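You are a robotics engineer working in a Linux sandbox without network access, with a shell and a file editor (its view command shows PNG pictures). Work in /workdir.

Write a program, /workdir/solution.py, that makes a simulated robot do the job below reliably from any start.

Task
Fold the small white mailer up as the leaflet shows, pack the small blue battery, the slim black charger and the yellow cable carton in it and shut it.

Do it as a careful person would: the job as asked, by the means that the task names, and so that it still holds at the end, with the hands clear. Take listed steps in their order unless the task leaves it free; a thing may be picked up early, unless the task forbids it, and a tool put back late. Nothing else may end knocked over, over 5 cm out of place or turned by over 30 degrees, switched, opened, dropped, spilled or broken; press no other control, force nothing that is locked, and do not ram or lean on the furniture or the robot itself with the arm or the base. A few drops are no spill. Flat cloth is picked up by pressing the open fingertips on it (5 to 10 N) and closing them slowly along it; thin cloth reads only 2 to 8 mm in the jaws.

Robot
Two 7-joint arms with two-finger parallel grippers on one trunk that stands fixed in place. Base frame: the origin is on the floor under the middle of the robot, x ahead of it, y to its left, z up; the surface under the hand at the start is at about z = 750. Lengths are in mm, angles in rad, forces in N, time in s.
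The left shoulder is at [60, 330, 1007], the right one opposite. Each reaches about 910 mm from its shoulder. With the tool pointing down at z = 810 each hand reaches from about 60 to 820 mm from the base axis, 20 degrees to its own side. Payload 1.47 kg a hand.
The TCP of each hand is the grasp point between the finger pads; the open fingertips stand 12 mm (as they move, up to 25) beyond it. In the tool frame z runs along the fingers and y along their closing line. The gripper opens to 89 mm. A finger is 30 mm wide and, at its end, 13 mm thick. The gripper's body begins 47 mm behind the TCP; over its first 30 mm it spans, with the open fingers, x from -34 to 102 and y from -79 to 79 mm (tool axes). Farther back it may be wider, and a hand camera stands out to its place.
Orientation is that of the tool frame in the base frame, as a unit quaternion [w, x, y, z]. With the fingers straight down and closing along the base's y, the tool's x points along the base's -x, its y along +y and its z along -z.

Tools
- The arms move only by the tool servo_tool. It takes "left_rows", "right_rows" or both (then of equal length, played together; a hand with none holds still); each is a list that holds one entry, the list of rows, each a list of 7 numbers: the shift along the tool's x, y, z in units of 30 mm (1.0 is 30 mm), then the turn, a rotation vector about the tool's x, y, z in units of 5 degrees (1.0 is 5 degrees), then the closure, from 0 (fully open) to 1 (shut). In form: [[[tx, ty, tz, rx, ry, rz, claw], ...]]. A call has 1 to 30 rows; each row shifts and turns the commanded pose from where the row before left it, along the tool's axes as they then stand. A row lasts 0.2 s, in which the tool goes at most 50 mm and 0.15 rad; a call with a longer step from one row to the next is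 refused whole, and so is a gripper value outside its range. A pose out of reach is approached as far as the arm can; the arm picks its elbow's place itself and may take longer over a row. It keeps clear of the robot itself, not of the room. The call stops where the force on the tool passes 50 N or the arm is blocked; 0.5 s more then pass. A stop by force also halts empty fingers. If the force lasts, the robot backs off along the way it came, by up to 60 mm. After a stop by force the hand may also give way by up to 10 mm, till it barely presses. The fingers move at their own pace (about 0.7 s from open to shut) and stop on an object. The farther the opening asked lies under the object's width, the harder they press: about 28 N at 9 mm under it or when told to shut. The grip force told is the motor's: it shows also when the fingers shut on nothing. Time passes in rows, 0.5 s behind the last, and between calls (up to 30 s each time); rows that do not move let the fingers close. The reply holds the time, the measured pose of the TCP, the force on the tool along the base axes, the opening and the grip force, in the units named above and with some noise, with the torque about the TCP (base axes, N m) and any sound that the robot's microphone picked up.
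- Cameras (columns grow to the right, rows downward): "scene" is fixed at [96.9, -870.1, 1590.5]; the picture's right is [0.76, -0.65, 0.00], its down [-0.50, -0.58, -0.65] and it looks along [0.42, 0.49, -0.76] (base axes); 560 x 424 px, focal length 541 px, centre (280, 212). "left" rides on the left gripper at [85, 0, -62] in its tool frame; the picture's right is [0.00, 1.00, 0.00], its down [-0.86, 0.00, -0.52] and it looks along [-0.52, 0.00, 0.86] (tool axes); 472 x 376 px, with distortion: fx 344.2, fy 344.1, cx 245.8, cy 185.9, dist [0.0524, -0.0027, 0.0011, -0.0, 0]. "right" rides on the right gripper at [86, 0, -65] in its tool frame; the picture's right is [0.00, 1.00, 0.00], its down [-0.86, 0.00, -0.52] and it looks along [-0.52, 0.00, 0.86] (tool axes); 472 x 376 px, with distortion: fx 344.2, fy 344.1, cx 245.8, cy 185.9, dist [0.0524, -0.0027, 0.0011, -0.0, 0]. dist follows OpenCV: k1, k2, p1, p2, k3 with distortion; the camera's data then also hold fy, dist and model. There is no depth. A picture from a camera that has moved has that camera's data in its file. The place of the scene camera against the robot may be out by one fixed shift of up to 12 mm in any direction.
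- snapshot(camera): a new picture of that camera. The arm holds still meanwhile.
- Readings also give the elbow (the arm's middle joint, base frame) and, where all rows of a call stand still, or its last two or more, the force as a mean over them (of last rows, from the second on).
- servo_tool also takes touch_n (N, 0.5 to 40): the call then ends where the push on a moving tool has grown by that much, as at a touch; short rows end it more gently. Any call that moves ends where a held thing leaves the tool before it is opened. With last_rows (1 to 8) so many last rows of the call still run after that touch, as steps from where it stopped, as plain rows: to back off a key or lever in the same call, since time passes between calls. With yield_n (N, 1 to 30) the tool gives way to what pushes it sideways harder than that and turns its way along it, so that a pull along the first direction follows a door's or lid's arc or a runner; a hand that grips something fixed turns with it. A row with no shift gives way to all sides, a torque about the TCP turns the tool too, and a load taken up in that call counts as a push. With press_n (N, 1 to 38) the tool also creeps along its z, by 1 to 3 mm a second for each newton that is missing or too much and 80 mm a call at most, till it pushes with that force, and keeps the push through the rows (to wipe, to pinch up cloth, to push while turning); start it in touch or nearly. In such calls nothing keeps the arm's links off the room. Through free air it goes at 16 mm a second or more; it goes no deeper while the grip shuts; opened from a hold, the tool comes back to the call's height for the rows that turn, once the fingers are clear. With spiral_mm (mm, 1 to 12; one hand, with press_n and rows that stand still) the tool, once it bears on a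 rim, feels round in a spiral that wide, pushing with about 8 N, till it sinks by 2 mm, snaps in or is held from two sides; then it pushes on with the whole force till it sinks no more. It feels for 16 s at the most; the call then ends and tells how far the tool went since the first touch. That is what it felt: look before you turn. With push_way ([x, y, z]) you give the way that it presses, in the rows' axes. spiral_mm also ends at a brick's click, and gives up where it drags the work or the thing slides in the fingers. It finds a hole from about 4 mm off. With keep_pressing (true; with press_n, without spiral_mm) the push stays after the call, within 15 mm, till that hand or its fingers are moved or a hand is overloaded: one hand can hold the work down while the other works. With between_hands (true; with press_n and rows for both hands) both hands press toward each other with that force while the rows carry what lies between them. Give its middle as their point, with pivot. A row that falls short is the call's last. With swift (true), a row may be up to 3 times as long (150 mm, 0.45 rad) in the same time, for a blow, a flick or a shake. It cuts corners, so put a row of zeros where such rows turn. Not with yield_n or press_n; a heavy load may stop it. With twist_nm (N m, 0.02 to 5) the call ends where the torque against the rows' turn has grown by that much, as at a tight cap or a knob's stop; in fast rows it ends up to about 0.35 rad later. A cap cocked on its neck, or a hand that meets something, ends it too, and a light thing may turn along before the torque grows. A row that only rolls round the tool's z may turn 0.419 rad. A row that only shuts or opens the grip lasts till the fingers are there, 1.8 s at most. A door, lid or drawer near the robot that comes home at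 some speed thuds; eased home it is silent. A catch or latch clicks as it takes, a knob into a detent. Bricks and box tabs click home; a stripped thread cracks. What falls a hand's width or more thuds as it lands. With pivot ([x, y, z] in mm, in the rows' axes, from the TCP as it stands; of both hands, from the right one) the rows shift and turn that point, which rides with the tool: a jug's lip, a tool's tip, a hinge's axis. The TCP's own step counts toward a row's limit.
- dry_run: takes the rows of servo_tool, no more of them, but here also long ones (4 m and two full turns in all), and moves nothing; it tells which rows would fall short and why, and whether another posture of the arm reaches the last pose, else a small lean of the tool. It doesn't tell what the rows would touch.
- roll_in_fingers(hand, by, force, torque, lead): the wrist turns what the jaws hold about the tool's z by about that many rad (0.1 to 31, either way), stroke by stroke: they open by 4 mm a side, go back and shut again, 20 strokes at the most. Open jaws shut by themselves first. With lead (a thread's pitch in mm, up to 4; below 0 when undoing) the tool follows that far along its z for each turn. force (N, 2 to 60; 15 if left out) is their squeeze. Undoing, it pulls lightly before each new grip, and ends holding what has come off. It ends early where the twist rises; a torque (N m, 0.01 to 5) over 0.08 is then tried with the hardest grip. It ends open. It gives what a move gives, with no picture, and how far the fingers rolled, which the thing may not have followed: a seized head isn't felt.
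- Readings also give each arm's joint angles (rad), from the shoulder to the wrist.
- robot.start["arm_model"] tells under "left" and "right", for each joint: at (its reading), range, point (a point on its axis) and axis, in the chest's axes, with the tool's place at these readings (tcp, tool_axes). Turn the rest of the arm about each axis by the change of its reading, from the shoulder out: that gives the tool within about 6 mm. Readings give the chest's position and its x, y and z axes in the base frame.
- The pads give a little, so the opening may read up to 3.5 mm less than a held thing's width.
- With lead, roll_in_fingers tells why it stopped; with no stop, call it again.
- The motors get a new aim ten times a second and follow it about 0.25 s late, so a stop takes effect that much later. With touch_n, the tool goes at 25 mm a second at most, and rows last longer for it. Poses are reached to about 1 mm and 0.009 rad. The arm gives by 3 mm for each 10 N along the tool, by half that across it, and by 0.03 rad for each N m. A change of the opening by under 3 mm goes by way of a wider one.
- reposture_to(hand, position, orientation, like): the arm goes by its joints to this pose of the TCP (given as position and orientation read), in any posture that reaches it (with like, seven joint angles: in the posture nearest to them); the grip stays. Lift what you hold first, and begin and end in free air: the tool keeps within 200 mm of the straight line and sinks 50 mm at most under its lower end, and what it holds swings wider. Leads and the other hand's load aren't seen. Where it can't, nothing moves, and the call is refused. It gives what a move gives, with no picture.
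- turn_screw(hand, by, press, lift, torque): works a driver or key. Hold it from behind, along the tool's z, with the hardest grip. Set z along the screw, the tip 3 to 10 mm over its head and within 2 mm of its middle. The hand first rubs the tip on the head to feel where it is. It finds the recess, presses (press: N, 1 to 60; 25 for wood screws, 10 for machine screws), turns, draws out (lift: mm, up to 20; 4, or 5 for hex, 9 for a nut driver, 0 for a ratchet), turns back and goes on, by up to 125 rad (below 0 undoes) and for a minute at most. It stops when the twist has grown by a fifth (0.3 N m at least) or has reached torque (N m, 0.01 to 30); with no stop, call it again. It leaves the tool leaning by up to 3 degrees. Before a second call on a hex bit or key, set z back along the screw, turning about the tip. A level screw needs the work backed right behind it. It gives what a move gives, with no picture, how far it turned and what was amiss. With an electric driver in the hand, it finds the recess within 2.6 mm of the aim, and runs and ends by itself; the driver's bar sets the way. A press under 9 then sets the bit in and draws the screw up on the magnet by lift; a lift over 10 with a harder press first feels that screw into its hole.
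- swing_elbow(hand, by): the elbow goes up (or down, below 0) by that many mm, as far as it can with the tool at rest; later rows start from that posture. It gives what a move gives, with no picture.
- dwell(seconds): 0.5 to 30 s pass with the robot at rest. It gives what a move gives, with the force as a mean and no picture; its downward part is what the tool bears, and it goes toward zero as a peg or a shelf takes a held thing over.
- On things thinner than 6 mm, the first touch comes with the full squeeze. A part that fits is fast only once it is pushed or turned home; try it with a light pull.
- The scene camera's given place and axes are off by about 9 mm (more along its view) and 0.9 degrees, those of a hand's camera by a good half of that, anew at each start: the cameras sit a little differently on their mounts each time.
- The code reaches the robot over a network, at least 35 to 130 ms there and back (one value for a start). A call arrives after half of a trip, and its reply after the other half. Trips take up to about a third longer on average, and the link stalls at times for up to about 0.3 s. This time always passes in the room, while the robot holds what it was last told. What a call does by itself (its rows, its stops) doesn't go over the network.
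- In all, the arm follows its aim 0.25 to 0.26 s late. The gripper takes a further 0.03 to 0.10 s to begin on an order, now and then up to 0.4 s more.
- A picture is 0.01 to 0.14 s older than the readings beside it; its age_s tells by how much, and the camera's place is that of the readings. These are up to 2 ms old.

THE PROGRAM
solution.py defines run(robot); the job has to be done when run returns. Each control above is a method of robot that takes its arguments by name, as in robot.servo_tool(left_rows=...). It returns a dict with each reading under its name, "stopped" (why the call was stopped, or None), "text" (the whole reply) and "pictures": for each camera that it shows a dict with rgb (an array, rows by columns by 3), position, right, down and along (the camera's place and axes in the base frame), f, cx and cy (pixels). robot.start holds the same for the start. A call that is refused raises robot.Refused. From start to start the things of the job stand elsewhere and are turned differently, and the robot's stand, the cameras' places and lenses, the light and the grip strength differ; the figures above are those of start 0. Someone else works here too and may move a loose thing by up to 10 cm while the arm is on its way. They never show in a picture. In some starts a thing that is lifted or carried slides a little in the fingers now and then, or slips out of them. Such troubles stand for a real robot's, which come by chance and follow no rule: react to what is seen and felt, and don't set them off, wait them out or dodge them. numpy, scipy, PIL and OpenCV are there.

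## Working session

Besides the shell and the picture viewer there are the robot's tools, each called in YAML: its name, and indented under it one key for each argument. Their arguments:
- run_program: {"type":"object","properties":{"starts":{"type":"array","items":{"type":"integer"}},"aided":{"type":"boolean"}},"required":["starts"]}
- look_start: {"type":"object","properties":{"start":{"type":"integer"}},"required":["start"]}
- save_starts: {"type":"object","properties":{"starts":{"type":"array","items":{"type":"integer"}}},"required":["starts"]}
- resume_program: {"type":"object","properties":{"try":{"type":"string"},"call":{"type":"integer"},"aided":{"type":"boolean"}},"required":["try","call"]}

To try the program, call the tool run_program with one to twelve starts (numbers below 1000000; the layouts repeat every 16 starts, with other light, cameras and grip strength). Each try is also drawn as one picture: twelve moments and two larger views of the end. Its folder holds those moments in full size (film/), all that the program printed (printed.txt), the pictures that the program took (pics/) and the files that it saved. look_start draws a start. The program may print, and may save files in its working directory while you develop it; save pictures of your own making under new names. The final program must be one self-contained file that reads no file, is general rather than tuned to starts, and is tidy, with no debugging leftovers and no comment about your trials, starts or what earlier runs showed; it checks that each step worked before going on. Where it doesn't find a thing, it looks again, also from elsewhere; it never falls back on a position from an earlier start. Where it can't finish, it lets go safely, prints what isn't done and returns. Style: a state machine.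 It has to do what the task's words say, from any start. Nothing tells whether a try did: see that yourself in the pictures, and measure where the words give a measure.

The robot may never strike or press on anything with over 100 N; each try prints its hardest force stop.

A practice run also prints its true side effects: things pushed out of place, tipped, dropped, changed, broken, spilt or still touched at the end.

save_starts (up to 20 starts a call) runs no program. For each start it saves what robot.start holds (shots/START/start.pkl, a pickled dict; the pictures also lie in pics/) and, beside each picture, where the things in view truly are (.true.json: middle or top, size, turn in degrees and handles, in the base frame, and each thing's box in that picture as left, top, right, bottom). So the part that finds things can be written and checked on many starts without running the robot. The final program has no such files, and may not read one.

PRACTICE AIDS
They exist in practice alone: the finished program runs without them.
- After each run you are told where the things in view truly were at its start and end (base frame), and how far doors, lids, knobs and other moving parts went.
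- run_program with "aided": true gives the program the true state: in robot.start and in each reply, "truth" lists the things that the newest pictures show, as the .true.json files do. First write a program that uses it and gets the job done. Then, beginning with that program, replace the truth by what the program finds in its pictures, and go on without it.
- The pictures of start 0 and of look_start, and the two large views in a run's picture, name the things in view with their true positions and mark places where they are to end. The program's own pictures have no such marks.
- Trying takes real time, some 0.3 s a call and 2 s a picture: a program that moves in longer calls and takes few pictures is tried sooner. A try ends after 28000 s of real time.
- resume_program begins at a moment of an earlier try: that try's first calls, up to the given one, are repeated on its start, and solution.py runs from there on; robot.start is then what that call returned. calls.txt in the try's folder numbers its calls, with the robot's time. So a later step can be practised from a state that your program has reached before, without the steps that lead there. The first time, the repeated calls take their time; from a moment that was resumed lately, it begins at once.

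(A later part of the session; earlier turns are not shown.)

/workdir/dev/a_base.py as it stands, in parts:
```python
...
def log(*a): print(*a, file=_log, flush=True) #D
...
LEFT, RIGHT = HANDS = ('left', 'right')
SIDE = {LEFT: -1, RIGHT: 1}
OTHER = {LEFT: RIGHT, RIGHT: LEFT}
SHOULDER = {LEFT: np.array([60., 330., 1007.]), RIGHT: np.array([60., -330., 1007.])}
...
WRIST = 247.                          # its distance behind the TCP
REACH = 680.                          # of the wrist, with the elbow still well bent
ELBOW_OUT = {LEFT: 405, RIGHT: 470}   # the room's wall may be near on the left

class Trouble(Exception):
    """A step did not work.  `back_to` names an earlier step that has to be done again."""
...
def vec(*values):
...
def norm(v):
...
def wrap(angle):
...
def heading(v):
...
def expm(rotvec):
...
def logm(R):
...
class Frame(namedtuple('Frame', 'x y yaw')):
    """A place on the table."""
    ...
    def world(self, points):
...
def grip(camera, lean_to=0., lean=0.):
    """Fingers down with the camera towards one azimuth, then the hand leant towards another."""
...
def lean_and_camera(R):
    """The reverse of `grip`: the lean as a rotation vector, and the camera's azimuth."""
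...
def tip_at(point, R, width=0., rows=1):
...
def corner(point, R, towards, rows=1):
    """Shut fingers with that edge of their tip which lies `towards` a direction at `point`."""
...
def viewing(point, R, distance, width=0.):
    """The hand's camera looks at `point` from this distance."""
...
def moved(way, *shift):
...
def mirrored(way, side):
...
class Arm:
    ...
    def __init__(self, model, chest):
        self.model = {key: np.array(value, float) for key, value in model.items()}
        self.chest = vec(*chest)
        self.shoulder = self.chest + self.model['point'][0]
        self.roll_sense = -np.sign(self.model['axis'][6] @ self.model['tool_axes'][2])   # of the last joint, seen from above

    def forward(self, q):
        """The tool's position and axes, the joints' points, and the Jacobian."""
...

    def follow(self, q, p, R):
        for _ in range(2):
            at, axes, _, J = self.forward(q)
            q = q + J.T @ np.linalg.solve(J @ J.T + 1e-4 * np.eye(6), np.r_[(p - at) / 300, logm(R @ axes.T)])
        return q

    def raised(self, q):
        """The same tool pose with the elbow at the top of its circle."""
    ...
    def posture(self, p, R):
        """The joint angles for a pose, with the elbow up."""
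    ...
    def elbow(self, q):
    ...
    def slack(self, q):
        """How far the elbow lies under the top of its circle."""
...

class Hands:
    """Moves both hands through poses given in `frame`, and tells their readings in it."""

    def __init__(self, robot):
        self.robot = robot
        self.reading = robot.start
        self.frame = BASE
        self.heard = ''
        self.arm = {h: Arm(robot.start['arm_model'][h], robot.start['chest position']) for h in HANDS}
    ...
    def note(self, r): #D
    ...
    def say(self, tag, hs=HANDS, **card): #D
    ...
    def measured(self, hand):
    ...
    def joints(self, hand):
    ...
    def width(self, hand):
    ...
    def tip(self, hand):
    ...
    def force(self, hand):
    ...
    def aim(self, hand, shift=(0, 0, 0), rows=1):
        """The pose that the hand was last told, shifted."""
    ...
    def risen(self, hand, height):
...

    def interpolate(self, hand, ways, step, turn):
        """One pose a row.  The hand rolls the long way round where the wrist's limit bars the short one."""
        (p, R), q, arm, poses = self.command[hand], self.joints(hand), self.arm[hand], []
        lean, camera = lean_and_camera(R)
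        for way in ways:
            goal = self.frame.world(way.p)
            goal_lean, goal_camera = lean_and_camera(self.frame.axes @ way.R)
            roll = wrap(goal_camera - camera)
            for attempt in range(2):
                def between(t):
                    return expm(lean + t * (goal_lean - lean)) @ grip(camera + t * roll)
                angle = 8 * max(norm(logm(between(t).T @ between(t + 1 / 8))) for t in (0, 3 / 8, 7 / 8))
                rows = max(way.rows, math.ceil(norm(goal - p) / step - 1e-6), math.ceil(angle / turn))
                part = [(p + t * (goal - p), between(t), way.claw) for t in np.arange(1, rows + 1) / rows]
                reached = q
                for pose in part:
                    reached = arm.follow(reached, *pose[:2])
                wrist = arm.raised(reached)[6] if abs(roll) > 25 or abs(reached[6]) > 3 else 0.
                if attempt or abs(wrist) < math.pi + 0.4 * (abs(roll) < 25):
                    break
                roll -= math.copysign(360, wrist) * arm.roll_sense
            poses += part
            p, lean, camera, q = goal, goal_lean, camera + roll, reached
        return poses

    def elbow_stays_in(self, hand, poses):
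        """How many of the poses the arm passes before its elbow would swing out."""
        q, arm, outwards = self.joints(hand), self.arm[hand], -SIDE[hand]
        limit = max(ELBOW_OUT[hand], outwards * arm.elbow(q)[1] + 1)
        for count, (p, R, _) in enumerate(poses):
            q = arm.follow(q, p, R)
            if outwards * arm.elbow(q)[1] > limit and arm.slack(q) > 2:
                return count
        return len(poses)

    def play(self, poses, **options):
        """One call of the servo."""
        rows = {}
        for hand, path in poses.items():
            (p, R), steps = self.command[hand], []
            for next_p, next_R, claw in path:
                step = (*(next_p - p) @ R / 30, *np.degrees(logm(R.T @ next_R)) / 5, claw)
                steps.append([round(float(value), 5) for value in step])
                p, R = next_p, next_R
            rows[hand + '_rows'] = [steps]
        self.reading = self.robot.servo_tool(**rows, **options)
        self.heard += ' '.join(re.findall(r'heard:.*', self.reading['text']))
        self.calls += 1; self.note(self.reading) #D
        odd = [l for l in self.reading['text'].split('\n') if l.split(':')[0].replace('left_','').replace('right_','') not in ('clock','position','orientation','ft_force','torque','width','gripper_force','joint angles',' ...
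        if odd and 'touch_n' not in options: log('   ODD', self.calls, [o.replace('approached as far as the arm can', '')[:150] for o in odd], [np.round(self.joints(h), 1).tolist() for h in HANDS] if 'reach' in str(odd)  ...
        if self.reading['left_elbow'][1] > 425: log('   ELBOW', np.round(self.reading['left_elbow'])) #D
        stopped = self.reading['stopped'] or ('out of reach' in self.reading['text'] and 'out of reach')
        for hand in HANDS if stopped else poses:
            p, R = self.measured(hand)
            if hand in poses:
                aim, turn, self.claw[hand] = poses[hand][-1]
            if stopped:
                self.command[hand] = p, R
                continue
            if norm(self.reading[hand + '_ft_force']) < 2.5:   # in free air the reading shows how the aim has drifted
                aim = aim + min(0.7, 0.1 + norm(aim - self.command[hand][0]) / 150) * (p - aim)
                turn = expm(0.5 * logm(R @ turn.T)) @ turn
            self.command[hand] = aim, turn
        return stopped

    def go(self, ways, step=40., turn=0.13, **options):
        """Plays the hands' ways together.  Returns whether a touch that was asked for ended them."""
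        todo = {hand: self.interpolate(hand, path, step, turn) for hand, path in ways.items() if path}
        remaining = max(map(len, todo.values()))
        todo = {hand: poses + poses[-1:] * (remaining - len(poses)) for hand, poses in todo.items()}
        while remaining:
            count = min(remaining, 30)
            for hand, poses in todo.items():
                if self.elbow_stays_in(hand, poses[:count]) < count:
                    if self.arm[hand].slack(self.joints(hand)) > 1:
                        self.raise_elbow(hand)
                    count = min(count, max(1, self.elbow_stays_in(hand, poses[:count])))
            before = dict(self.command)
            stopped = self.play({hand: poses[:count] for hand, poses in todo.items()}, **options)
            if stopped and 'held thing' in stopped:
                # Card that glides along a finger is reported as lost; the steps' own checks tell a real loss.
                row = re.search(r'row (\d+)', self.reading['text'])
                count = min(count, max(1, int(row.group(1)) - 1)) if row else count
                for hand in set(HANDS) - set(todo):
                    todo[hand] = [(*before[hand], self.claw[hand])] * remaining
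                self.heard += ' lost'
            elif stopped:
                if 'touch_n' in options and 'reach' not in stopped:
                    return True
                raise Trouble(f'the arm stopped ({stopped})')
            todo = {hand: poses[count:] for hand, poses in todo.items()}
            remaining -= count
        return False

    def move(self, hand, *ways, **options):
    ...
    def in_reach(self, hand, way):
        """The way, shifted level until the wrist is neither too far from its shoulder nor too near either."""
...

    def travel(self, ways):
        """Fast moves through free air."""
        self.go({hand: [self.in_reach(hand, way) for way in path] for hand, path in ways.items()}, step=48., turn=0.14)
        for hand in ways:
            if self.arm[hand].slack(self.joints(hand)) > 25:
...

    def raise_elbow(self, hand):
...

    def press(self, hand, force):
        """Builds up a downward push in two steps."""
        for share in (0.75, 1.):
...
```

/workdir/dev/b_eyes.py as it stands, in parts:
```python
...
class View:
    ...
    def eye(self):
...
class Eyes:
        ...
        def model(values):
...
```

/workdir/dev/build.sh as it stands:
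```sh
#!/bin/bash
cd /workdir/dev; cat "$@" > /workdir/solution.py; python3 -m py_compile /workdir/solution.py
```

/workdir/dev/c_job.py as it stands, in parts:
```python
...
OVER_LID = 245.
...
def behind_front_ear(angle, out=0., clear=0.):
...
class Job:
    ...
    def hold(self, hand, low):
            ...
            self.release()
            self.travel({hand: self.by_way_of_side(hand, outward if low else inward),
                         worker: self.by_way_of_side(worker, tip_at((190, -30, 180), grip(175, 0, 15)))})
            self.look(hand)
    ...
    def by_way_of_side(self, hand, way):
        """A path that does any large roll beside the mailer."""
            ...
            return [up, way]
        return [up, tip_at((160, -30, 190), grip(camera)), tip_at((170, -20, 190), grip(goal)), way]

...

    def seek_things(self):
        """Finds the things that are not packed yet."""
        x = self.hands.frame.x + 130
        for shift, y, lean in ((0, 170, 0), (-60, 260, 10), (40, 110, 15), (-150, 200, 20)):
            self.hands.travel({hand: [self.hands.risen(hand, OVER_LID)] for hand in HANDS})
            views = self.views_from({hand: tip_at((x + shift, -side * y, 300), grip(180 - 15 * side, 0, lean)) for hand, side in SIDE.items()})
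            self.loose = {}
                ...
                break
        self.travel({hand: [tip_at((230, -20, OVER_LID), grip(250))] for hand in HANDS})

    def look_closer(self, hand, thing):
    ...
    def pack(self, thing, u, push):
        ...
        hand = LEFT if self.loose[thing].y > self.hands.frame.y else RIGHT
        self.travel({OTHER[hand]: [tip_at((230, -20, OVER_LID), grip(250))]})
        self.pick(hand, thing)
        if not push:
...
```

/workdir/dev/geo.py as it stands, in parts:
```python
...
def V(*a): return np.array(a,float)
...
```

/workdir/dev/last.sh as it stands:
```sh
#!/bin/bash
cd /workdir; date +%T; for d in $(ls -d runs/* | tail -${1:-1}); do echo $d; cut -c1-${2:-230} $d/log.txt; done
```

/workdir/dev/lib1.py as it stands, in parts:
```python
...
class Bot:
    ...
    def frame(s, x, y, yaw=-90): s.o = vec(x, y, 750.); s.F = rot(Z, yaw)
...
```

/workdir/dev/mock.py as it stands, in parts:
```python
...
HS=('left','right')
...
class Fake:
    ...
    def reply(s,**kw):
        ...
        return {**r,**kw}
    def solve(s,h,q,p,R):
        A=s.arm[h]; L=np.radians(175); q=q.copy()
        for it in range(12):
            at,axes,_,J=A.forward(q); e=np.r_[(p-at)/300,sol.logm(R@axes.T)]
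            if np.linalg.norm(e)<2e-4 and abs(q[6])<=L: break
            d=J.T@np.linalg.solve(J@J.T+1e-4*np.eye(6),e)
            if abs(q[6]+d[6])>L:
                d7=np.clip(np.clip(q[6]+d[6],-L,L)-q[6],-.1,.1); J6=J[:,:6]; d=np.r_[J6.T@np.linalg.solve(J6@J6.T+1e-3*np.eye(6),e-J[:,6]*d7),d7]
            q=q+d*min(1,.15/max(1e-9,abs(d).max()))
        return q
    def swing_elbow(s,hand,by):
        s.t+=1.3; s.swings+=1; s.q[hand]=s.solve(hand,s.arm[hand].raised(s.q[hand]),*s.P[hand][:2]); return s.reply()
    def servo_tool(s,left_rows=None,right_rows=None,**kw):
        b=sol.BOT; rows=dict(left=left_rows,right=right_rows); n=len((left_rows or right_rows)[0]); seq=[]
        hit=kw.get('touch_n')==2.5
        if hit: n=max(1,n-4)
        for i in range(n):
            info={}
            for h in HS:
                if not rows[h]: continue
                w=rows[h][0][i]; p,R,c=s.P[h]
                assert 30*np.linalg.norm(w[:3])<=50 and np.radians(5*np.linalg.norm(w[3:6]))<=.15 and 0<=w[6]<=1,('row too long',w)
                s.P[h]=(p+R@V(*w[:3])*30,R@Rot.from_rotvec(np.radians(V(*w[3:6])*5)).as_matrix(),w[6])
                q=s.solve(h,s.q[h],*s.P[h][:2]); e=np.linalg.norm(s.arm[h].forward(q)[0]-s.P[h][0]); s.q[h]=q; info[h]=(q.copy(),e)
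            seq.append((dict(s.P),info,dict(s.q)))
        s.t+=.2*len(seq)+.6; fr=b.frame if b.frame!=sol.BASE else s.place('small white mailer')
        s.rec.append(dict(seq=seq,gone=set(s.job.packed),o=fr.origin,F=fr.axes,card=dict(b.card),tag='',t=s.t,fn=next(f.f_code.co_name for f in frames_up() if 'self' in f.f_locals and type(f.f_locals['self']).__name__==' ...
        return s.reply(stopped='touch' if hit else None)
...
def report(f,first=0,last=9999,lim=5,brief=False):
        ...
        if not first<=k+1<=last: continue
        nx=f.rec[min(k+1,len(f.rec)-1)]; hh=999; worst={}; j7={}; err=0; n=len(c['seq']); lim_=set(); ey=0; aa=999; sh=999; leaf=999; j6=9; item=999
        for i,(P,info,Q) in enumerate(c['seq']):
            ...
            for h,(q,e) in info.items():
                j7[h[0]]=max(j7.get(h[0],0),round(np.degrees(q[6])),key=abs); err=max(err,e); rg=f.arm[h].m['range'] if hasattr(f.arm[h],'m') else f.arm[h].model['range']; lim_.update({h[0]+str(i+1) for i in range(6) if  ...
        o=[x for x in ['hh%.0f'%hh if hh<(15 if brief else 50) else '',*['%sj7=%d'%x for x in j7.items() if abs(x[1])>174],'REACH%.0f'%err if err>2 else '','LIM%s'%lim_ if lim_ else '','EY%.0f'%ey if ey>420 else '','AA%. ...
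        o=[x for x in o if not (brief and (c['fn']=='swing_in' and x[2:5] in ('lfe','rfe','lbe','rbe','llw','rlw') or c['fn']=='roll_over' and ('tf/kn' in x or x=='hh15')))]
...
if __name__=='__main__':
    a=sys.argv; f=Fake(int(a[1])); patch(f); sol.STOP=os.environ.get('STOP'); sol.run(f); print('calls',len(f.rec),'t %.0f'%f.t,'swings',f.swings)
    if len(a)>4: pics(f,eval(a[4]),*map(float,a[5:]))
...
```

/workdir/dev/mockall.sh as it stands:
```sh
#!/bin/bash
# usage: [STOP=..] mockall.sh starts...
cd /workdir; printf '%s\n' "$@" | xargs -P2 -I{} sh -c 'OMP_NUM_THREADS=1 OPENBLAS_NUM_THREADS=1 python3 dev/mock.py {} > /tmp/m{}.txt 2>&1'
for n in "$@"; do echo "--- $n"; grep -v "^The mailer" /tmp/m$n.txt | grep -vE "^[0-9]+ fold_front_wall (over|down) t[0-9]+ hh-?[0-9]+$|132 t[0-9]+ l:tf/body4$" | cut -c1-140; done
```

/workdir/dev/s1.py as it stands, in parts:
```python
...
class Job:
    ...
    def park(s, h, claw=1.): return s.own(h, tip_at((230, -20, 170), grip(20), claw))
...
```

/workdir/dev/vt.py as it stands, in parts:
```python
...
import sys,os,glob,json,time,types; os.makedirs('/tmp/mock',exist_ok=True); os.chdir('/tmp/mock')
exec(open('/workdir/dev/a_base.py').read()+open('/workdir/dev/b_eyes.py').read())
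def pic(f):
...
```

```bash
cd /workdir && grep -l reposture runs/*/calls.txt; for r in $(grep -l reposture runs/*/calls.txt); do d=$(dirname $r); grep -n -B6 -A6 "reposture" $d/solution.py | tail -30 | cut -c1-260; cut -c1-330 $d/log.txt | head -40; done
```

```text
runs/034_start9/calls.txt
166-        both('over', tip_at((100, -10, 130), grip(270, 0, 10)))
167-        for h in HANDS:
168-            b.last = robot.swing_elbow(hand=h, by=150); rec('swing')
169-        for h in HANDS:
170-            w = mirrored(tip_at((190, -70, 100), grip(165, 0, 65)), SIDE[h]); p, R = b.o + b.F @ w.p, b.F @ w.R
171-            like = np.radians([20, 0, 0, 130, 0, 60, 0]) * (1 if h == 'left' else vec(-1, 1, 1, 1, 1, 1, 1))
172:            b.last = robot.reposture_to(hand=h, position=p.tolist(), orientation=np.roll(Rotation.from_matrix(R).as_quat(), 1).tolist(), like=like.tolist()); rec('reposture'); log(b.last['text'][:200] if h == 'left' else '')
173-    except (RuntimeError, robot.Refused) as e: log('abort', e)
174-    pickle.dump((data, robot.start['arm_model']), open('data.pkl', 'wb'))
start 0.0 [83, -49, -43, 121, -31, 98, -134] E[69, 531, 1229] [-19, 8, -17, 100, 2, 72, 143] E[144, -371, 1289]
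park 3.4 [30, -22, -7, 137, -3, 65, 94] E[10, 362, 1300] [13, -22, 8, 137, 3, 64, 89] E[1, -337, 1297]
hold 4.5 [37, -14, -23, 152, 31, 39, 79] E[57, 360, 1302] [16, -12, -3, 151, 37, 41, 75] E[50, -333, 1305]
still 6.7 [37, -14, -23, 153, 32, 38, 79] E[57, 360, 1302] [17, -12, -3, 152, 37, 41, 75] E[48, -338, 1306]
roll1 8.3 [45, -24, -40, 160, 32, 39, 13] E[25, 413, 1290] [24, -19, -18, 158, 43, 45, 4] E[23, -368, 1301]
roll2 9.9 [58, -37, -67, 164, 27, 39, -55] E[13, 491, 1255] [31, -19, -37, 161, 52, 52, -73] E[27, -384, 1297]
roll3 11.1 [61, -53, -90, 165, 12, 41, -102] E[-6, 560, 1188] [36, -8, -54, 160, 59, 69, -138] E[74, -371, 1303]
swing 12.8 [45, -12, -63, 160, 57, 66, -136] E[66, 388, 1301] [36, -8, -54, 160, 59, 69, -137] E[76, -373, 1301]
clock: 12.8
left_position: [324.5, 211.5, 860.2]
left_orientation: [0.424, 0.67, -0.514, 0.326]
left_ft_force: [-0.3, -0.6, 1.3]
left_torque: [0.01, -0.03, -0.04]
left_width: 0.0
left_gripper_force: 1
swing 13.8 [45, -12, -63, 160, 57, 66, -136] E[71, 390, 1300] [36, -8, -54, 160, 59, 69, -137] E[76, -373, 1301]

in 14.8 [58, 6, -56, 152, 83, 71, -144] E[128, 302, 1296] [47, 5, -44, 152, 83, 70, -143] E[131, -307, 1295]
back 15.8 [42, 27, -53, 132, 82, 90, -152] E[210, 255, 1255] [36, 24, -47, 133, 80, 87, -152] E[205, -269, 1258]
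lift 17.5 [41, -19, -23, 153, -10, 45, -63] E[33, 378, 1300] [36, -19, -17, 153, -8, 45, -65] E[28, -369, 1302]
lift2 19.1 [51, -21, -36, 152, -17, 46, -137] E[42, 398, 1297] [45, -19, -31, 152, -14, 45, -140] E[39, -387, 1297]
over 20.4 [66, -16, -34, 143, 0, 45, -148] E[70, 376, 1303] [59, -14, -28, 143, 2, 44, -149] E[69, -367, 1302]
swing 21.4 [66, -16, -34, 143, 0, 45, -148] E[70, 376, 1303] [59, -14, -28, 143, 3, 44, -150] E[69, -367, 1302]
swing 22.3 [66, -16, -34, 143, 0, 45, -148] E[70, 376, 1303] [59, -14, -28, 143, 3, 44, -150] E[69, -367, 1302]
reposture 24.2 [62, -51, -89, 165, 16, 42, -104] E[-5, 553, 1194] [59, -14, -28, 143, 3, 44, -149] E[69, -367, 1302]
clock: 24.2
left_position: [324.7, 211.5, 860.2]
left_orientation: [0.428, 0.668, -0.514, 0.326]
left_ft_force: [-0.8, 0.0, 0.1]
left_torque: [-0.02, -0.02, 0.0]
left_width: 0.0
left_gripper_force: 14
reposture 29.2 [62, -51, -89, 164, 16, 42, -104] E[-5, 553, 1194] [-125, 95, 74, 162, -47, 56, -57] E[-65, -600, 965]
```

```bash
cd /workdir && cat > /tmp/sw.py <<'E'
import sys; sys.path.insert(0,'/workdir/dev')
from mock import *
f=Fake(9)
for h,q,after in (('left',[61,-53,-90,165,12,41,-102],[45,-12,-63,160,57,66,-136]),('left',[45,-12,-63,160,57,66,-136],0),('right',[36,-8,-54,160,59,69,-138],0),('left',[66,-16,-34,143,0,45,-148],0),('right',[59,-14,-28,143,2,44,-149],0)):
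    A=f.arm[h]; q=np.radians(q); r=A.raised(q); print(np.degrees(q).round(),A.elbow(q).round(1),'slack %.1f'%A.slack(q),'->',np.degrees(r).round(),A.elbow(r).round(1),after)
print({k:np.round(v,1).tolist() for k,v in f.arm['left'].model.items()})
E
python3 /tmp/sw.py
```

```text
[  61.  -53.  -90.  165.   12.   41. -102.] [  -7.8  560.2 1183.2] slack 118.2 -> [  17.   -6.  -36.  160.   61.   71. -139.] [  77.8  356.7 1302.8] [45, -12, -63, 160, 57, 66, -136]
[  45.  -12.  -63.  160.   57.   66. -136.] [  66.2  389.7 1298.4] slack 5.1 -> [  14.   -6.  -32.  159.   61.   72. -139.] [  78.9  353.7 1303. ] 0
[  36.   -8.  -54.  160.   59.   69. -138.] [  76.5 -370.3 1301.3] slack 1.9 -> [  18.   -6.  -36.  160.   61.   72. -139.] [  81.9 -355.1 1302.7] 0
[  66.  -16.  -34.  143.    0.   45. -148.] [  70.7  377.6 1300.5] slack 3.6 -> [  39.  -13.   -7.  143.   10.   46. -156.] [  50.8  345.7 1304. ] 0
[  59.  -14.  -28.  143.    2.   44. -149.] [  67.6 -364.8 1302.4] slack 2.0 -> [  39.  -12.   -9.  143.    9.   44. -154.] [  55.1 -343.9 1304.2] 0
{'at': [1.4, -0.9, -0.8, 2.1, -0.5, 1.7, -2.3], 'range': [[-3.1, 3.1], [-2.0, 2.1], [-3.1, 3.1], [-0.1, 3.2], [-3.1, 3.1], [-1.7, 3.1], [-3.1, 3.1]], 'point': [[60.0, 330.0, 0.0], [60.0, 330.0, 0.0], [33.3, 548.7, 193.2], [72.2, 528.1, 221.8], [329.6, 316.7, 333.0], [329.6, 316.7, 333.0], [382.0, 261.6, 235.9]], 'axis': [[0.0, 0.0, -1.0], [1.0, 0.1, 0.0], [0.1, -0.7, -0.7], [0.7, 0.5, -0.5], [-0.7, 0.7, -0.1], [0.7, 0.7, -0.0], [0.0, 0.0, 1.0]], 'slides': [0.0, 0.0, 0.0, 0.0, 0.0, 0.0, 0.0], 'tcp': [381.9, 261.6, 86.1], 'tool_axes': [[-1.0, 0.0, 0.0], [0.0, 1.0, -0.0], [-0.0, -0.0, -1.0]]}
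```

```bash
cd /workdir
python3 - <<'E'
s=open('dev/mock.py').read()
a=s.index("    def solve("); b=s.index("    def servo_tool")
s=s[:a]+'''    def solve(s,h,q,p,R):
        A=s.arm[h]; lo,hi=A.model['range'].T; q=q.copy()
        for it in range(14):
            at,axes,_,J=A.forward(q); e=np.r_[(p-at)/300,sol.logm(R@axes.T)]
            if np.linalg.norm(e)<2e-4: break
            free=np.ones(7,bool); d=np.zeros(7)
            for k in range(4):
                Jf=J[:,free]; d[free]=Jf.T@np.linalg.solve(Jf@Jf.T+(1e-4 if free.all() else 1e-3)*np.eye(6),e-J[:,~free]@d[~free])
                bad=free&((q+d<lo)|(q+d>hi))
                if not bad.any(): break
                d[bad]=np.clip(q+d,lo,hi)[bad]-q[bad]; free&=~bad
            q=q+d*min(1,.15/max(1e-9,abs(d).max()))
        return q
    def swing_elbow(s,hand,by):
        s.t+=1.3; s.swings+=1; A=s.arm[hand]; q=s.q[hand]; lo,hi=A.model['range'].T
        for i in range(150):
            _,_,pt,J=A.forward(q); free=np.linalg.svd(J)[2][-1]; rise=np.cross(J[3:,:3].T,pt[3]-pt[:3])[:,2]@free[:3]
            if A.slack(q)<4 or abs(rise)<3: break
            n=A.follow(q+free*.04*np.sign(rise),*s.P[hand][:2])
            if ((n<lo)|(n>hi)).any(): break
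            q=n
        s.q[hand]=q; return s.reply()
'''+s[b:]
s=s.replace("if not rg[i,0]+.1<q[i]<rg[i,1]-.1","if not rg[i,0]+.02<q[i]<rg[i,1]-.02")
s=s.replace("'ITEM%.0f'","'slack%.0f'%sl if sl>110 else '','ITEM%.0f'").replace("item=999","item=999; sl=0").replace("j6=min(j6,q[5])","j6=min(j6,q[5]); sl=max(sl,f.arm[h].slack(q))")
s=s.replace("""print('calls',len(f.rec),'t %.0f'%f.t,'swings',f.swings)""","""print('calls',len(f.rec),'t %.0f'%f.t,'swings',f.swings,'max j1,j3',{h:np.degrees(abs(np.array([x[2][h] for c in f.rec for x in c['seq']])).max(0)[[0,2,3]]).round().tolist() for h in HS})""")
open('dev/mock.py','w').write(s)
s=open('dev/a_base.py').read()
s=s.replace("arm.slack(q) > 2:","arm.slack(q) > 8:").replace("slack(self.joints(hand)) > 1:","slack(self.joints(hand)) > 5:")
open('dev/a_base.py','w').write(s)
E
dev/build.sh a_base.py b_eyes.py c_job.py; time dev/mockall.sh 7 14 0 9
```

```text
--- 7
calls 248 t 529 swings 19 max j1,j3 {'left': [63.0, 73.0, 170.0], 'right': [175.0, 158.0, 167.0]}
11 lever  t28 AA108
57 hold  t109 EY431
58 hold  t112 EY432
59 hold  t114 EY428
75 fold_ears  t148 rj7=-175
76 swing_in behind t149 rj7=-175
77 swing_in round t153 rj7=-175 REACH4 LIM{'r1'}
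78 swing_in ear t155 rj7=-175 LIM{'r1'}
80 hold  t164 LIM{'r1'} slack145
81 hold  t166 slack177
82 pinch  t169 LIM{'r1'}
88 fold_ears  t179 lj7=-175
197 hold  t429 lj7=-175
--- 14
calls 251 t 521 swings 27 max j1,j3 {'left': [149.0, 175.0, 168.0], 'right': [114.0, 132.0, 171.0]}
10 lever  t22 AA94
11 lever push t23 AA117
12 fold_front_wall  t24 AA116
13 fold_front_wall behind t25 AA122
14 fold_front_wall over t29 AA123
19 fold_front_wall  t35 AA109
20 fold_front_wall rest t37 AA111
63 fold_ears  t122 rj7=-175
74 hold  t147 EY439
75 hold  t149 EY451
76 hold  t151 EY453
77 hold  t157 EY453
83 hold held t168 EY454
95 hold held t193 LIM{'l3'}
97 fold_side  t195 EY420
106 roll_over turned t213 LIM{'l3'}
116 hold  t237 LIM{'l3'}
117 hold  t242 LIM{'l3'}
118 pinch  t243 LIM{'l3'}
119 pinch  t245 LIM{'l3'}
120 pinch pinched t247 LIM{'l3'}
121 hold  t248 LIM{'l3'}
122 hold  t249 LIM{'l3'}
124 raise_side aloft t254 LIM{'l3'}
144 seek_things  t298 EY440
145 pack  t299 EY440
163 pack  t337 EY440
182 pick  t380 EY424
187 look_inside  t391 LIM{'l3'}
188 put  t393 LIM{'l3'}
190 put  t400 LIM{'l3'}
192 hold  t406 LIM{'l3'} EY433
198 hold held t415 EY434
199 fold_wing  t417 EY435
200 fold_wing  t419 EY431
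208 fold_wing  t434 LIM{'l3'}
210 hold  t439 LIM{'l3'}
211 pinch  t440 LIM{'l3'}
212 pinch  t442 LIM{'l3'}
213 pinch pinched t444 LIM{'l3'}
214 hold  t445 LIM{'l3'}
215 hold  t446 LIM{'l3'}
222 hold  t461 LIM{'l3'}
223 hold  t462 LIM{'l3'}
230 release released t473 LIM{'l3'}
232 fold_flap  t475 EY446
233 fold_flap  t477 EY458
234 fold_flap  t483 EY455
--- 0
calls 237 t 507 swings 10 max j1,j3 {'left': [44.0, 102.0, 168.0], 'right': [127.0, 85.0, 171.0]}
64 fold_ears  t124 rj7=-175
135 seek_things  t282 EY425
136 pack  t282 EY425
154 pack  t320 EY425
--- 9
calls 245 t 520 swings 3 max j1,j3 {'left': [175.0, 175.0, 157.0], 'right': [48.0, 69.0, 149.0]}
1 views_from  t7 EY504
20 fold_front_wall  t47 hh5
107 roll_over turned t217 lj7=-175
108 roll_over opened t220 lj7=-175 REACH36 LIM{'l1'}
109 roll_over over t222 lj7=-175 REACH35 LIM{'l1'}
110 roll_over low t224 LIM{'l1'}
111 roll_over squeezed t226 LIM{'l1'}
117 hold  t241 lj7=-175
119 pinch  t246 LIM{'l1'}
141 views_from  t291 LIM{'l1'}
142 views_from  t292 LIM{'l1'}
189 look_inside  t405 LIM{'l1'}
194 hold  t420 lj7=-175
201 fold_wing  t431 LIM{'l3'}
227 fold_flap  t482 EY423
232 shut_lid above t498 LIM{'l1'}
234 shut_lid steered t504 j6=0.09
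real	2m36.761s
user	5m5.382s
sys	0m0.501s
```

```bash
cd /workdir && cat > dev/t_rp.py <<'E'

def run(robot):
    hands = Hands(robot); hands.frame = fr = Frame(350., -20., -90.)
    def rp(tag, h, way, tweak=None):
        way = mirrored(way, SIDE[h]); p, R = fr.world(way.p), fr.axes @ way.R; A = hands.arm[h]; q = A.posture(p, R); t = hands.reading['clock']
        if tweak is not None:
            q = q + np.radians(tweak(np.degrees(q)))
            for i in range(5): q = A.follow(q, p, R)
        try: hands.reading = robot.reposture_to(hand=h, position=p.tolist(), orientation=np.roll(Rotation.from_matrix(R).as_quat(), 1).tolist(), like=q.tolist())
        except robot.Refused as e: log(tag, 'refused', e); return
        hands.command[h] = p, R; m = hands.measured(h)
        log(tag, h, 'dt %.1f' % (hands.reading['clock'] - t), np.degrees(q).round(), np.degrees(hands.joints(h)).round(), np.round(hands.reading[h + '_elbow']), 'err %.1f %.1f' % (norm(p - m[0]), math.degrees(norm(logm(R.T @ m[1])))), 'F', hands.force(OTHER[h]).round(), hands.reading['stopped'], hands.width(h))
    inward, outward = viewing((60, -10, 20), grip(175, 0, 35), 290), viewing((50, -20, 20), grip(350, 0, 7), 320)
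    rp('out', LEFT, outward)
    log(hands.reading['text'])
    rp('in', RIGHT, tip_at((190, -30, 180), grip(175, 0, 15)))
    way = corner((-60, 70, 3), grip(0, 0, 10), -Z)
    hands.move(LEFT, mirrored(corner((60, 70, 25), grip(0, 0, 10), -Z), -1))
    hands.move(LEFT, hands.aim(LEFT, -40 * Z), step=3, touch_n=3); hands.press(LEFT, 14); hands.say('pressed')
    rp('inward', RIGHT, inward)
    rp('ear', RIGHT, moved(behind_front_ear(0, 34, 30), 0, 0, 80))
    hands.move(RIGHT, hands.aim(RIGHT, (0, 0, -40))); hands.say('servo'); log(np.degrees(hands.joints(RIGHT)).round())
    rp('roll', RIGHT, tip_at((130, -12, 130), grip(255, 0, 12)))
    rp('flip', RIGHT, tip_at((160, -12, 200), grip(255, 0, 12)), lambda q: vec(140, -2 * q[1], -140, 0, 0, 0, 0))
    rp('unflip', RIGHT, tip_at((160, -12, 200), grip(255, 0, 12)))
    rp('same', RIGHT, tip_at((160, -12, 200), grip(255, 0, 12)))
    rp('in elbow', RIGHT, tip_at((160, -12, 200), grip(255, 0, 12)), lambda q: vec(-40, 0, 40, 0, 0, 0, 0))
    rp('far', RIGHT, tip_at((260, 230, 200), grip(0, 0, 10)))
    rp('back', RIGHT, tip_at((160, -12, 200), grip(255, 0, 12)))
    hands.raise_elbow(RIGHT); hands.say('swung')
E
dev/build.sh a_base.py b_eyes.py c_job.py t_rp.py
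```

```text
(no output)
```

run_program:
  starts: [8]
  aided: true

```text
start 8: the program ran to its end; ended at 43 s after 17 calls; force stops 0; side effects: spares mailer front is still touched; picture: runs/063_start8/film.png
truly, at the start (base frame, mm): small white mailer middle [484.0, 35.0, 751.0], turned -89.0 degrees; small blue battery middle [651.0, 280.0, 759.0], turned -34.0 degrees; small white mailer inside top [488.0, 35.0, 753.0], turned -89.0 degrees; slim black charger middle [575.0, -246.0, 758.0], turned 107.0 degrees; yellow cable carton middle [587.0, -321.0, 758.0], turned -111.0 degrees; small white mailer left front ear middle [401.0, 141.0, 751.0], turned to -0.0 degrees (shut 90.0, open 0.0); small white mailer left outer wall middle [482.0, 155.0, 751.0], turned to -0.0 degrees (shut 90.0, open 0.0); small white mailer left wall top middle [482.0, 190.0, 751.0], turned to -0.0 degrees (shut 90.0, open 0.0); small white mailer left inner wall middle [481.0, 224.0, 751.0], turned to 0.0 degrees (shut 90.0, open 0.0); small white mailer front wall middle [401.0, 34.0, 751.0], turned to 0.0 degrees (shut 90.0, open 0.0); small white mailer left back ear middle [564.0, 143.0, 751.0], turned to 0.0 degrees (shut 90.0, open 0.0); small white mailer right inner wall middle [486.0, -154.0, 751.0], turned to 0.0 degrees (shut 90.0, open 0.0); small white mailer right wall top middle [485.0, -120.0, 751.0], turned to -0.0 degrees (shut 90.0, open 0.0); small white mailer back wall middle [567.0, 36.0, 751.0], turned to -0.0 degrees (shut 90.0, open 0.0); small white mailer right front ear middle [403.0, -74.0, 751.0], turned to -0.0 degrees (shut 90.0, open 0.0); small white mailer right outer wall middle [485.0, -85.0, 751.0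], turned to -0.0 degrees (shut 90.0, open 0.0)
truly, at the end (base frame, mm): small white mailer middle [484.0, 35.0, 752.0], turned -89.0 degrees; small blue battery middle [651.0, 280.0, 759.0], turned -34.0 degrees; small white mailer inside top [488.0, 35.0, 753.0], turned -89.0 degrees; slim black charger middle [575.0, -246.0, 758.0], turned 107.0 degrees; yellow cable carton middle [587.0, -321.0, 758.0], turned -111.0 degrees; small white mailer front wall middle [401.0, 33.0, 751.0], turned to 0.0 degrees (shut 90.0, open 0.0); small white mailer right front ear middle [404.0, -74.0, 751.0], turned to 0.0 degrees (shut 90.0, open 0.0); small white mailer left front ear middle [401.0, 141.0, 751.0], turned to 0.0 degrees (shut 90.0, open 0.0); small white mailer right outer wall middle [486.0, -85.0, 752.0], turned to 0.0 degrees (shut 90.0, open 0.0); small white mailer left outer wall middle [482.0, 155.0, 752.0], turned to 0.0 degrees (shut 90.0, open 0.0); small white mailer back wall middle [567.0, 36.0, 752.0], turned to -0.0 degrees (shut 90.0, open 0.0); small white mailer right wall top middle [486.0, -120.0, 752.0], turned to -0.0 degrees (shut 90.0, open 0.0); small white mailer left wall top middle [482.0, 189.0, 752.0], turned to -0.0 degrees (shut 90.0, open 0.0); small white mailer right back ear middle [567.0, -72.0, 752.0], turned to 0.0 degrees (shut 90.0, open 0.0); small white mailer left back ear middle [564.0, 143.0, 752.0], turned to 0.0 degrees (shut 90.0, open 0.0); small white mailer right inner wall middle [486.0, -154.0, 752.0], turned to -0.0 degrees (shut 90.0, open 0.0)
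truly, parts that move: small white mailer left front ear turns from 90 (shut) to 0 (open) degrees: -0 at the start, -0 to -0 on the way, 0 at the end; small white mailer left outer wall turns from 90 (shut) to 0 (open) degrees: -0 at the start, -0 to -0 on the way, 0 at the end; small white mailer left wall top turns from 90 (shut) to 0 (open) degrees: -0 at the start, -0 to -0 on the way, -0 at the end; small white mailer left inner wall turns from 90 (shut) to 0 (open) degrees: 0 at the start, 0 to 0 on the way, 0 at the end; small white mailer front wall turns from 90 (shut) to 0 (open) degrees: 0 at the start, 0 to 0 on the way, 0 at the end; small white mailer left back ear turns from 90 (shut) to 0 (open) degrees: 0 at the start, 0 to 0 on the way, 0 at the end; small white mailer right inner wall turns from 90 (shut) to 0 (open) degrees: 0 at the start, 0 to 0 on the way, -0 at the end; small white mailer right wall top turns from 90 (shut) to 0 (open) degrees: -0 at the start, -0 to -0 on the way, -0 at the end
```

```bash
cd /workdir && dev/last.sh
```

```text
15:07:35
runs/063_start8
out left dt 6.2 [ 35. -33.  -1. 147.   6.  62. 131.] [ 34. -33.  -1. 147.   6.  62. 131.] [ -34.  396. 1278.] err 0.5 0.3 F [-0.  0.  1.] None 88.9
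clock: 6.2
left_position: [316.0, 135.7, 970.5]
left_orientation: [0.039, 0.64, 0.766, -0.048]
left_ft_force: [0.4, 0.4, 0.5]
left_torque: [-0.04, 0.03, -0.01]
left_width: 88.9
left_gripper_force: 0.1
left_joint angles: [0.599, -0.574, -0.016, 2.571, 0.11, 1.08, 2.285]
left_elbow: [-34.4, 395.8, 1277.6]
right_position: [424.9, -183.8, 1076.4]
right_orientation: [0.001, 0.0, 1.0, 0.0]
right_ft_force: [0.5, 0.3, 0.6]
right_torque: [0.0, -0.02, -0.01]
right_width: 88.7
right_gripper_force: 0.1
right_joint angles: [1.44, -0.483, -0.829, 2.012, -0.353, 1.475, -2.435]
right_elbow: [87.2, -438.1, 1282.3]
chest position: [-0.2, 0.1, 1007.0]
chest axes: [[1.0, 0.0, 0.0], [0.0, 1.0, -0.0001], [0.0, 0.0001, 1.0]]
in right dt 2.2 [ 13. -41.   0. 156.  16.  63. -79.] [ 14. -41.  -1. 156.  16.  63. -79.] [ -89. -368. 1261.] err 0.5 0.2 F [-0. -0.  0.] None 88.7
[4] pressed t=16 l(-44 70 5)F(0 -1 15) r(193 -30 192)F(-1 -0 -0)w88.7  M(-55 134 1) y1 t0
inward right dt 1.3 [ 16. -32.   0. 154.  42.  55. -92.] [ 18. -32.  -1. 154.  41.  54. -91.] [ -49. -366. 1283.] err 0.3 0.1 F [ 1. -1. 15.] None 88.7
ear right dt 2.0 [  17.   -6.  -30.  159.   49.   79. -156.] [  15.   -7.  -28.  159.   49.   79. -155.] [  76. -351. 1300.] err 0.3 0.4 F [ 0. -2. 15.] None 88.7
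[5] servo t=20 l(-44 70 5)F(-1 -1 16) r(164 -91 70)F(-0 -0 -0)w88.7  M(-55 134 1) y1 t0
[  16.    4.  -28.  157.   54.   77. -165.]
roll right dt 1.6 [  28.  -27.   -1.  156.   14.   47. -148.] [  28.  -27.   -2.  156.   13.   47. -147.] [ -19. -374. 1291.] err 0.7 0.3 F [-0.  0. 15.] None 88.7
flip right dt 3.8 [ 172.   39. -156.  148.   29.   69. -165.] [ 167.   40. -153.  147.   31.   70. -167.] [ -86. -273. 1261.] err 0.7 0.2 F [-1. -1. 16.] None 88.7
unflip right dt 3.9 [  21.  -35.   -0.  149.   12.   63. -150.] [  23.  -36.   -3.  149.   11.   63. -149.] [ -57. -385. 1278.] err 0.4 0.2 F [-0.  0. 14.] None 88.7
same right dt 0.8 [  21.  -35.   -0.  149.   12.   63. -150.] [  23.  -36.   -3.  149.   11.   63. -149.] [ -57. -382. 1274.] err 0.3 0.2 F [-1.  0. 15.] None 88.7
in elbow right dt 1.3 [  -8.  -39.   24.  148.   28.   69. -165.] [  -4.  -38.   20.  148.   26.   68. -163.] [ -79. -303. 1267.] err 0.3 0.3 F [-1. -1. 17.] None 88.7
far right dt 5.6 [  2.  10.  -1. 105.  11.  66.  86.] [  2.  10.  -1. 104.  11.  66.  86.] [ 161. -326. 1288.] err 0.3 0.3 F [-1. -1. 15.] None 88.7
back right dt 5.4 [  21.  -35.   -0.  149.   12.   63. -150.] [  23.  -36.   -2.  149.   11.   63. -149.] [ -57. -380. 1275.] err 0.4 0.2 F [-0. -0. 15.] None 88.7
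   swing right [ -57. -380. 1275.]
[6] swung t=43 l(-44 70 5)F(-0 -1 15) r(163 -12 212)F(-0 0 0)w88.7  M(-55 134 2) y1 t0
```

```bash
cd /workdir
cp dev/a_base.py dev/a_base_swing.py; python3 - <<'E'
s=open('dev/a_base.py').read()
def rep(a,b,n=1):
    global s
    assert s.count(a)==n,(a,s.count(a)); s=s.replace(a,b)
def cut(a,b,new):
    global s
    i=s.index(a); j=s.index(b,i); s=s[:i]+new+s[j:]
rep("ELBOW_OUT = {LEFT: 405, RIGHT: 470}   # the room's wall may be near on the left","ELBOW_OUT = 400.                      # the room's wall may be near")
cut("    def follow(self, q, p, R):","class Hands:",'''    def follow(self, q, p, R, joints=np.ones(7)):
        """The joint angles for a pose near by, if only some joints may move."""
        for _ in range(2):
            at, axes, _, J = self.forward(q)
            J = J * joints
            step = J.T @ np.linalg.solve(J @ J.T + 1e-4 * np.eye(6), np.r_[(p - at) / 300, logm(R @ axes.T)])
            q = q + step / max(1., abs(step).max() / 0.5)
        return q

    def posture(self, p, R):
        """The joint angles that suit a pose: the elbow up, and turned inwards where it would stand out."""
        q, level = vec(self.model['at'][0], 0, 0, 1.9, 0, 1.2, 0), vec(1, 1, 0, 1, 1, 1, 1)
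        q[0] += math.radians(wrap(heading(p - self.shoulder) - heading(self.forward(q)[0] - self.shoulder))) \\
            * self.model['axis'][0, 2]
        at, axes = self.forward(q)[:2]
        (lean, camera), goal_lean = lean_and_camera(axes), lean_and_camera(R)[0]
        for t in (0.25, 0.5, 0.75, 1.):
            q = self.follow(q, at + t * (p - at), expm(lean + t * (goal_lean - lean)) @ grip(camera), level)
        q[6] += logm(self.forward(q)[1].T @ R)[2] * np.sign(self.model['axis'][6] @ self.model['tool_axes'][2])
        q = self.follow(q, p, R, level)
        q[6] = (q[6] + 3.25) % math.tau - 3.25
        while q[1] < 0 and q[2] < 0.7 and q[6] > -2.9 and abs(self.elbow(q)[1]) > ELBOW_OUT - 35:
            q = self.follow(q + vec(-0.15, 0, 0.15, 0, 0, 0, 0), p, R, level)
        return q

    def ease(self, p, R):
        """How far, roughly in mm, a pose keeps from the arm's limits; and the arm's elbow, wrist and tool there."""
        q = self.posture(p, R)
        at, _, points, _ = self.forward(q)
        wrist = p - WRIST * R[:, 2]
        return min(640 - norm(points[5] - points[0]) - 5 * norm(at - p),
                   300 * (2.93 - q[3]), 200 * (q[5] - 0.15), 150 * (2.95 - abs(q[6])),
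                   *(norm((wrist - shoulder)[:2]) - 190 for shoulder in SHOULDER.values())), \\
            np.array([points[3], points[5], wrist, p])

    def elbow(self, q):
        return self.forward(q)[2][3]

    def stations(self, start, goal, tolerance):
        """Postures up to `goal`, so close together that the tool keeps to its straight line between them."""
        (p0, R0), (p1, R1) = self.forward(start)[:2], self.forward(goal)[:2]
        middle = (start + goal) / 2
        p, R = self.forward(middle)[:2]
        along = R0[:, 2] + R1[:, 2]
        tilt, off = np.cross(R[:, 2], along / norm(along)), (p0 + p1) / 2 - p
        if norm(off) + 100 * norm(tilt) < tolerance or abs(goal - start).max() < 0.4:
            return [goal]
        middle = self.follow(middle, p + off, expm(tilt) @ R, vec(1, 1, 0, 1, 1, 1, 1))
        return self.stations(start, middle, tolerance * 1.1) + self.stations(middle, goal, tolerance * 1.1)


''')
rep("""        self.roll_sense = -np.sign(self.model['axis'][6] @ self.model['tool_axes'][2])   # of the last joint, seen from above
""","")
cut("    def interpolate(","    def play(",'''    def interpolate(self, start, ways, step, turn):
        """One pose a row, in the base frame."""
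        p, (lean, camera), poses = start[0], lean_and_camera(start[1]), []
        for way in ways:
            goal = self.frame.world(way.p)
            goal_lean, goal_camera = lean_and_camera(self.frame.axes @ way.R)

            def between(t):
                return expm(lean + t * (goal_lean - lean)) @ grip(camera + t * wrap(goal_camera - camera))
            angle = 8 * max(norm(logm(between(t).T @ between(t + 1 / 8))) for t in (0, 3 / 8, 7 / 8))
            rows = max(way.rows, math.ceil(norm(goal - p) / step - 1e-6), math.ceil(angle / turn))
            poses += [(p + t * (goal - p), between(t), way.claw) for t in np.arange(1, rows + 1) / rows]
            p, lean, camera = goal, goal_lean, goal_camera
        return poses

''')
rep("todo = {hand: self.interpolate(hand, path, step, turn)","todo = {hand: self.interpolate(self.command[hand], path, step, turn)")
cut("            count = min(remaining, 30)","            stopped = self.play(","            count, before = min(remaining, 30), dict(self.command)\n")
cut("    def travel(self, ways):","    def press(",'''    def wanders(self, hand, ways):
        """Whether the servo would leave the arm in an awkward posture, or swing its elbow out on the way."""
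        arm, q = self.arm[hand], self.joints(hand)
        limit = max(ELBOW_OUT, abs(arm.elbow(q)[1]) + 1)
        for p, R, _ in self.interpolate(self.command[hand], ways, *BRISK.values()):
            q = arm.follow(q, p, R)
            if abs(arm.elbow(q)[1]) > limit:
                return True
        return abs(q - arm.posture(p, R)).max() > 0.5

    def by_joints(self, hand, way):
        """Goes to a pose and into the posture that suits it."""
        arm, goal = self.arm[hand], (self.frame.world(way.p), self.frame.axes @ way.R)
        if abs(way.claw - self.claw[hand]) > 0.01:
            self.move(hand, self.aim(hand)._replace(claw=way.claw))
        height = max(0., min(self.tip(hand)[2], way.p[2]))
        stations = arm.stations(self.joints(hand), arm.posture(*goal), 8 + height / 6)
        for q in stations:
            p, R = goal if q is stations[-1] else arm.forward(q)[:2]
            self.reading = self.robot.reposture_to(
                hand=hand, position=p.tolist(), orientation=np.roll(Rotation.from_matrix(R).as_quat(), 1).tolist(),
                like=np.clip(q, *arm.model['range'].T).tolist())
            self.command[hand] = self.measured(hand)
            self.calls += 1; self.note(self.reading); abs(q - self.joints(hand)).max() > 0.2 and log('   POSTURE', np.degrees(q).round(), np.degrees(self.joints(hand)).round()) #D
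            if self.reading['stopped']:
                raise Trouble(f"the arm stopped ({self.reading['stopped']})")

    def travel(self, ways):
        """Brisk moves through free air, one hand after the other."""
        for hand, path in ways.items():
            plain = []
            for way in (self.in_reach(hand, way) for way in path):
                if not self.wanders(hand, plain + [way]):
                    plain.append(way)
                    continue
                self.move(hand, *plain, **BRISK)
                plain = []
                try:
                    self.by_joints(hand, way)
                except self.robot.Refused as why:
                    log('   REFUSED', why) #D
                    plain = [way]
            self.move(hand, *plain, **BRISK)

''')
rep("remaining = max(map(len, todo.values()))","remaining = max(map(len, todo.values()), default=0)")
rep("ELBOW_OUT = 400.","BRISK = dict(step=48., turn=0.14)      # the most that a row shifts and turns (rad)\nELBOW_OUT = 400.")
rep("""        if self.reading['left_elbow'][1] > 425: log('   ELBOW', np.round(self.reading['left_elbow'])) #D""","""        if self.reading['left_elbow'][1] > 425 and LEFT in poses: log('   ELBOW', np.round(self.reading['left_elbow'])) #D""")
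open('dev/a_base.py','w').write(s)

s=open('dev/c_job.py').read()
rep("""            self.travel({hand: self.by_way_of_side(hand, outward if low else inward),
                         worker: self.by_way_of_side(worker, tip_at((190, -30, 180), grip(175, 0, 15)))})""",
"""            self.travel({worker: self.by_way_of_side(worker, tip_at((190, -30, 180), grip(175, 0, 15))),
                         hand: self.by_way_of_side(hand, outward if low else inward)})""")
rep("""        return [up, tip_at((160, -30, 190), grip(camera)), tip_at((170, -20, 190), grip(goal)), way]""",
"""        return [up, tip_at((160, -30, 175), grip(camera)), tip_at((170, -20, 175), grip(goal)), way]""")
open('dev/c_job.py','w').write(s)

s=open('dev/mock.py').read()
cut("    def swing_elbow","    def servo_tool",'''    def reposture_to(s,hand,position,orientation,like):
        b=sol.BOT; A=s.arm[hand]; q0=s.q[hand]; goal=V(*position),Rot.from_quat(np.roll(orientation,-1)).as_matrix(); q1=s.solve(hand,np.array(like),*goal); s.swings+=1; seq=[]
        n=max(2,int(abs(q1-q0).max()/.18))
        for t in np.arange(1,n+1)/n:
            q=s.q[hand]=q0+t*(q1-q0); s.P[hand]=(*A.forward(q)[:2],s.P[hand][2]); seq.append((dict(s.P),{hand:(q,np.linalg.norm(s.P[hand][0]-goal[0])*(t==1))},dict(s.q)))
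        return s.record(seq,False,'*')
''')
rep("""        s.t+=.2*len(seq)+.6; fr""","""        return s.record(seq,hit)
    def record(s,seq,hit,mark=''):
        b=sol.BOT; s.t+=.2*len(seq)+.6; fr""")
rep("tag='',t=s.t","tag=mark,t=s.t")
rep("; sl=max(sl,f.arm[h].slack(q))","")
open('dev/mock.py','w').write(s)
E
dev/build.sh a_base.py b_eyes.py c_job.py; time dev/mockall.sh 7 14 0 9
```

```text
--- 7
calls 271 t 530 swings 30 max j1,j3 {'left': [63.0, 77.0, 170.0], 'right': [87.0, 45.0, 167.0]}
14 lever  t33 AA114
115 roll_over opened t220 lj7=-175
116 roll_over over t222 lj7=-175
155 views_from * t297 hh-8
--- 14
calls 266 t 512 swings 29 max j1,j3 {'left': [58.0, 108.0, 168.0], 'right': [75.0, 65.0, 170.0]}
12 lever  t29 AA120
--- 0
calls 278 t 531 swings 36 max j1,j3 {'left': [59.0, 102.0, 168.0], 'right': [80.0, 67.0, 170.0]}
158 views_from * t295 hh13
--- 9
calls 262 t 538 swings 14 max j1,j3 {'left': [83.0, 61.0, 155.0], 'right': [56.0, 32.0, 149.0]}
1 views_from * t1 EY488
24 fold_front_wall  t50 hh5
114 roll_over opened t228 lj7=-175
115 roll_over over t230 lj7=-175
152 views_from * t305 hh-6
real	2m51.197s
user	5m26.687s
sys	0m0.775s
```

```bash
cd /workdir && python3 - <<'E'
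s=open('dev/c_job.py').read()
def rep(a,b,n=1):
    global s
    assert s.count(a)==n,(a,s.count(a)); s=s.replace(a,b)
rep("""        x = self.hands.frame.x + 130
""","""        self.park(*HANDS)
        x = self.hands.frame.x + 130
""")
rep("""            self.hands.travel({hand: [self.hands.risen(hand, OVER_LID)] for hand in HANDS})
""","")
rep("""        self.travel({hand: [tip_at((230, -20, OVER_LID), grip(250))] for hand in HANDS})
""","")
rep("""        self.travel({OTHER[hand]: [tip_at((230, -20, OVER_LID), grip(250))]})
""","""        self.park(OTHER[hand])
""")
rep("""    def seek_things(self):""","""    def park(self, *hands):
        \"\"\"Takes hands to their own sides, higher than the lid.\"\"\"
        self.travel({hand: [mirrored(self.hands.risen(hand, 150), SIDE[hand]), tip_at((220, 10, OVER_LID), grip(250))] for hand in hands})

    def seek_things(self):""")
rep("hand: tip_at((x + shift, -side * y, 300)","hand: tip_at((x + shift, self.hands.frame.y - side * y, 300)")
open('dev/c_job.py','w').write(s)
E
dev/build.sh a_base.py b_eyes.py c_job.py; time dev/mockall.sh 7 1; grep -A3 "== pack\|^drag\|^grasp" /tmp/mock/log.txt | grep "^drag\|^grasp"
```

```text
--- 7
calls 270 t 529 swings 29 max j1,j3 {'left': [63.0, 77.0, 170.0], 'right': [87.0, 45.0, 167.0]}
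14 lever  t33 AA114
115 roll_over opened t220 lj7=-175
116 roll_over over t222 lj7=-175
--- 1
calls 263 t 521 swings 16 max j1,j3 {'left': [78.0, 36.0, 149.0], 'right': [76.0, 44.0, 150.0]}
22 fold_front_wall  t44 hh-6
grasp slim black charger 18 146
grasp yellow cable carton 20 111
grasp small blue battery 7 99
real	1m9.696s
user	2m13.558s
sys	0m0.260s
```

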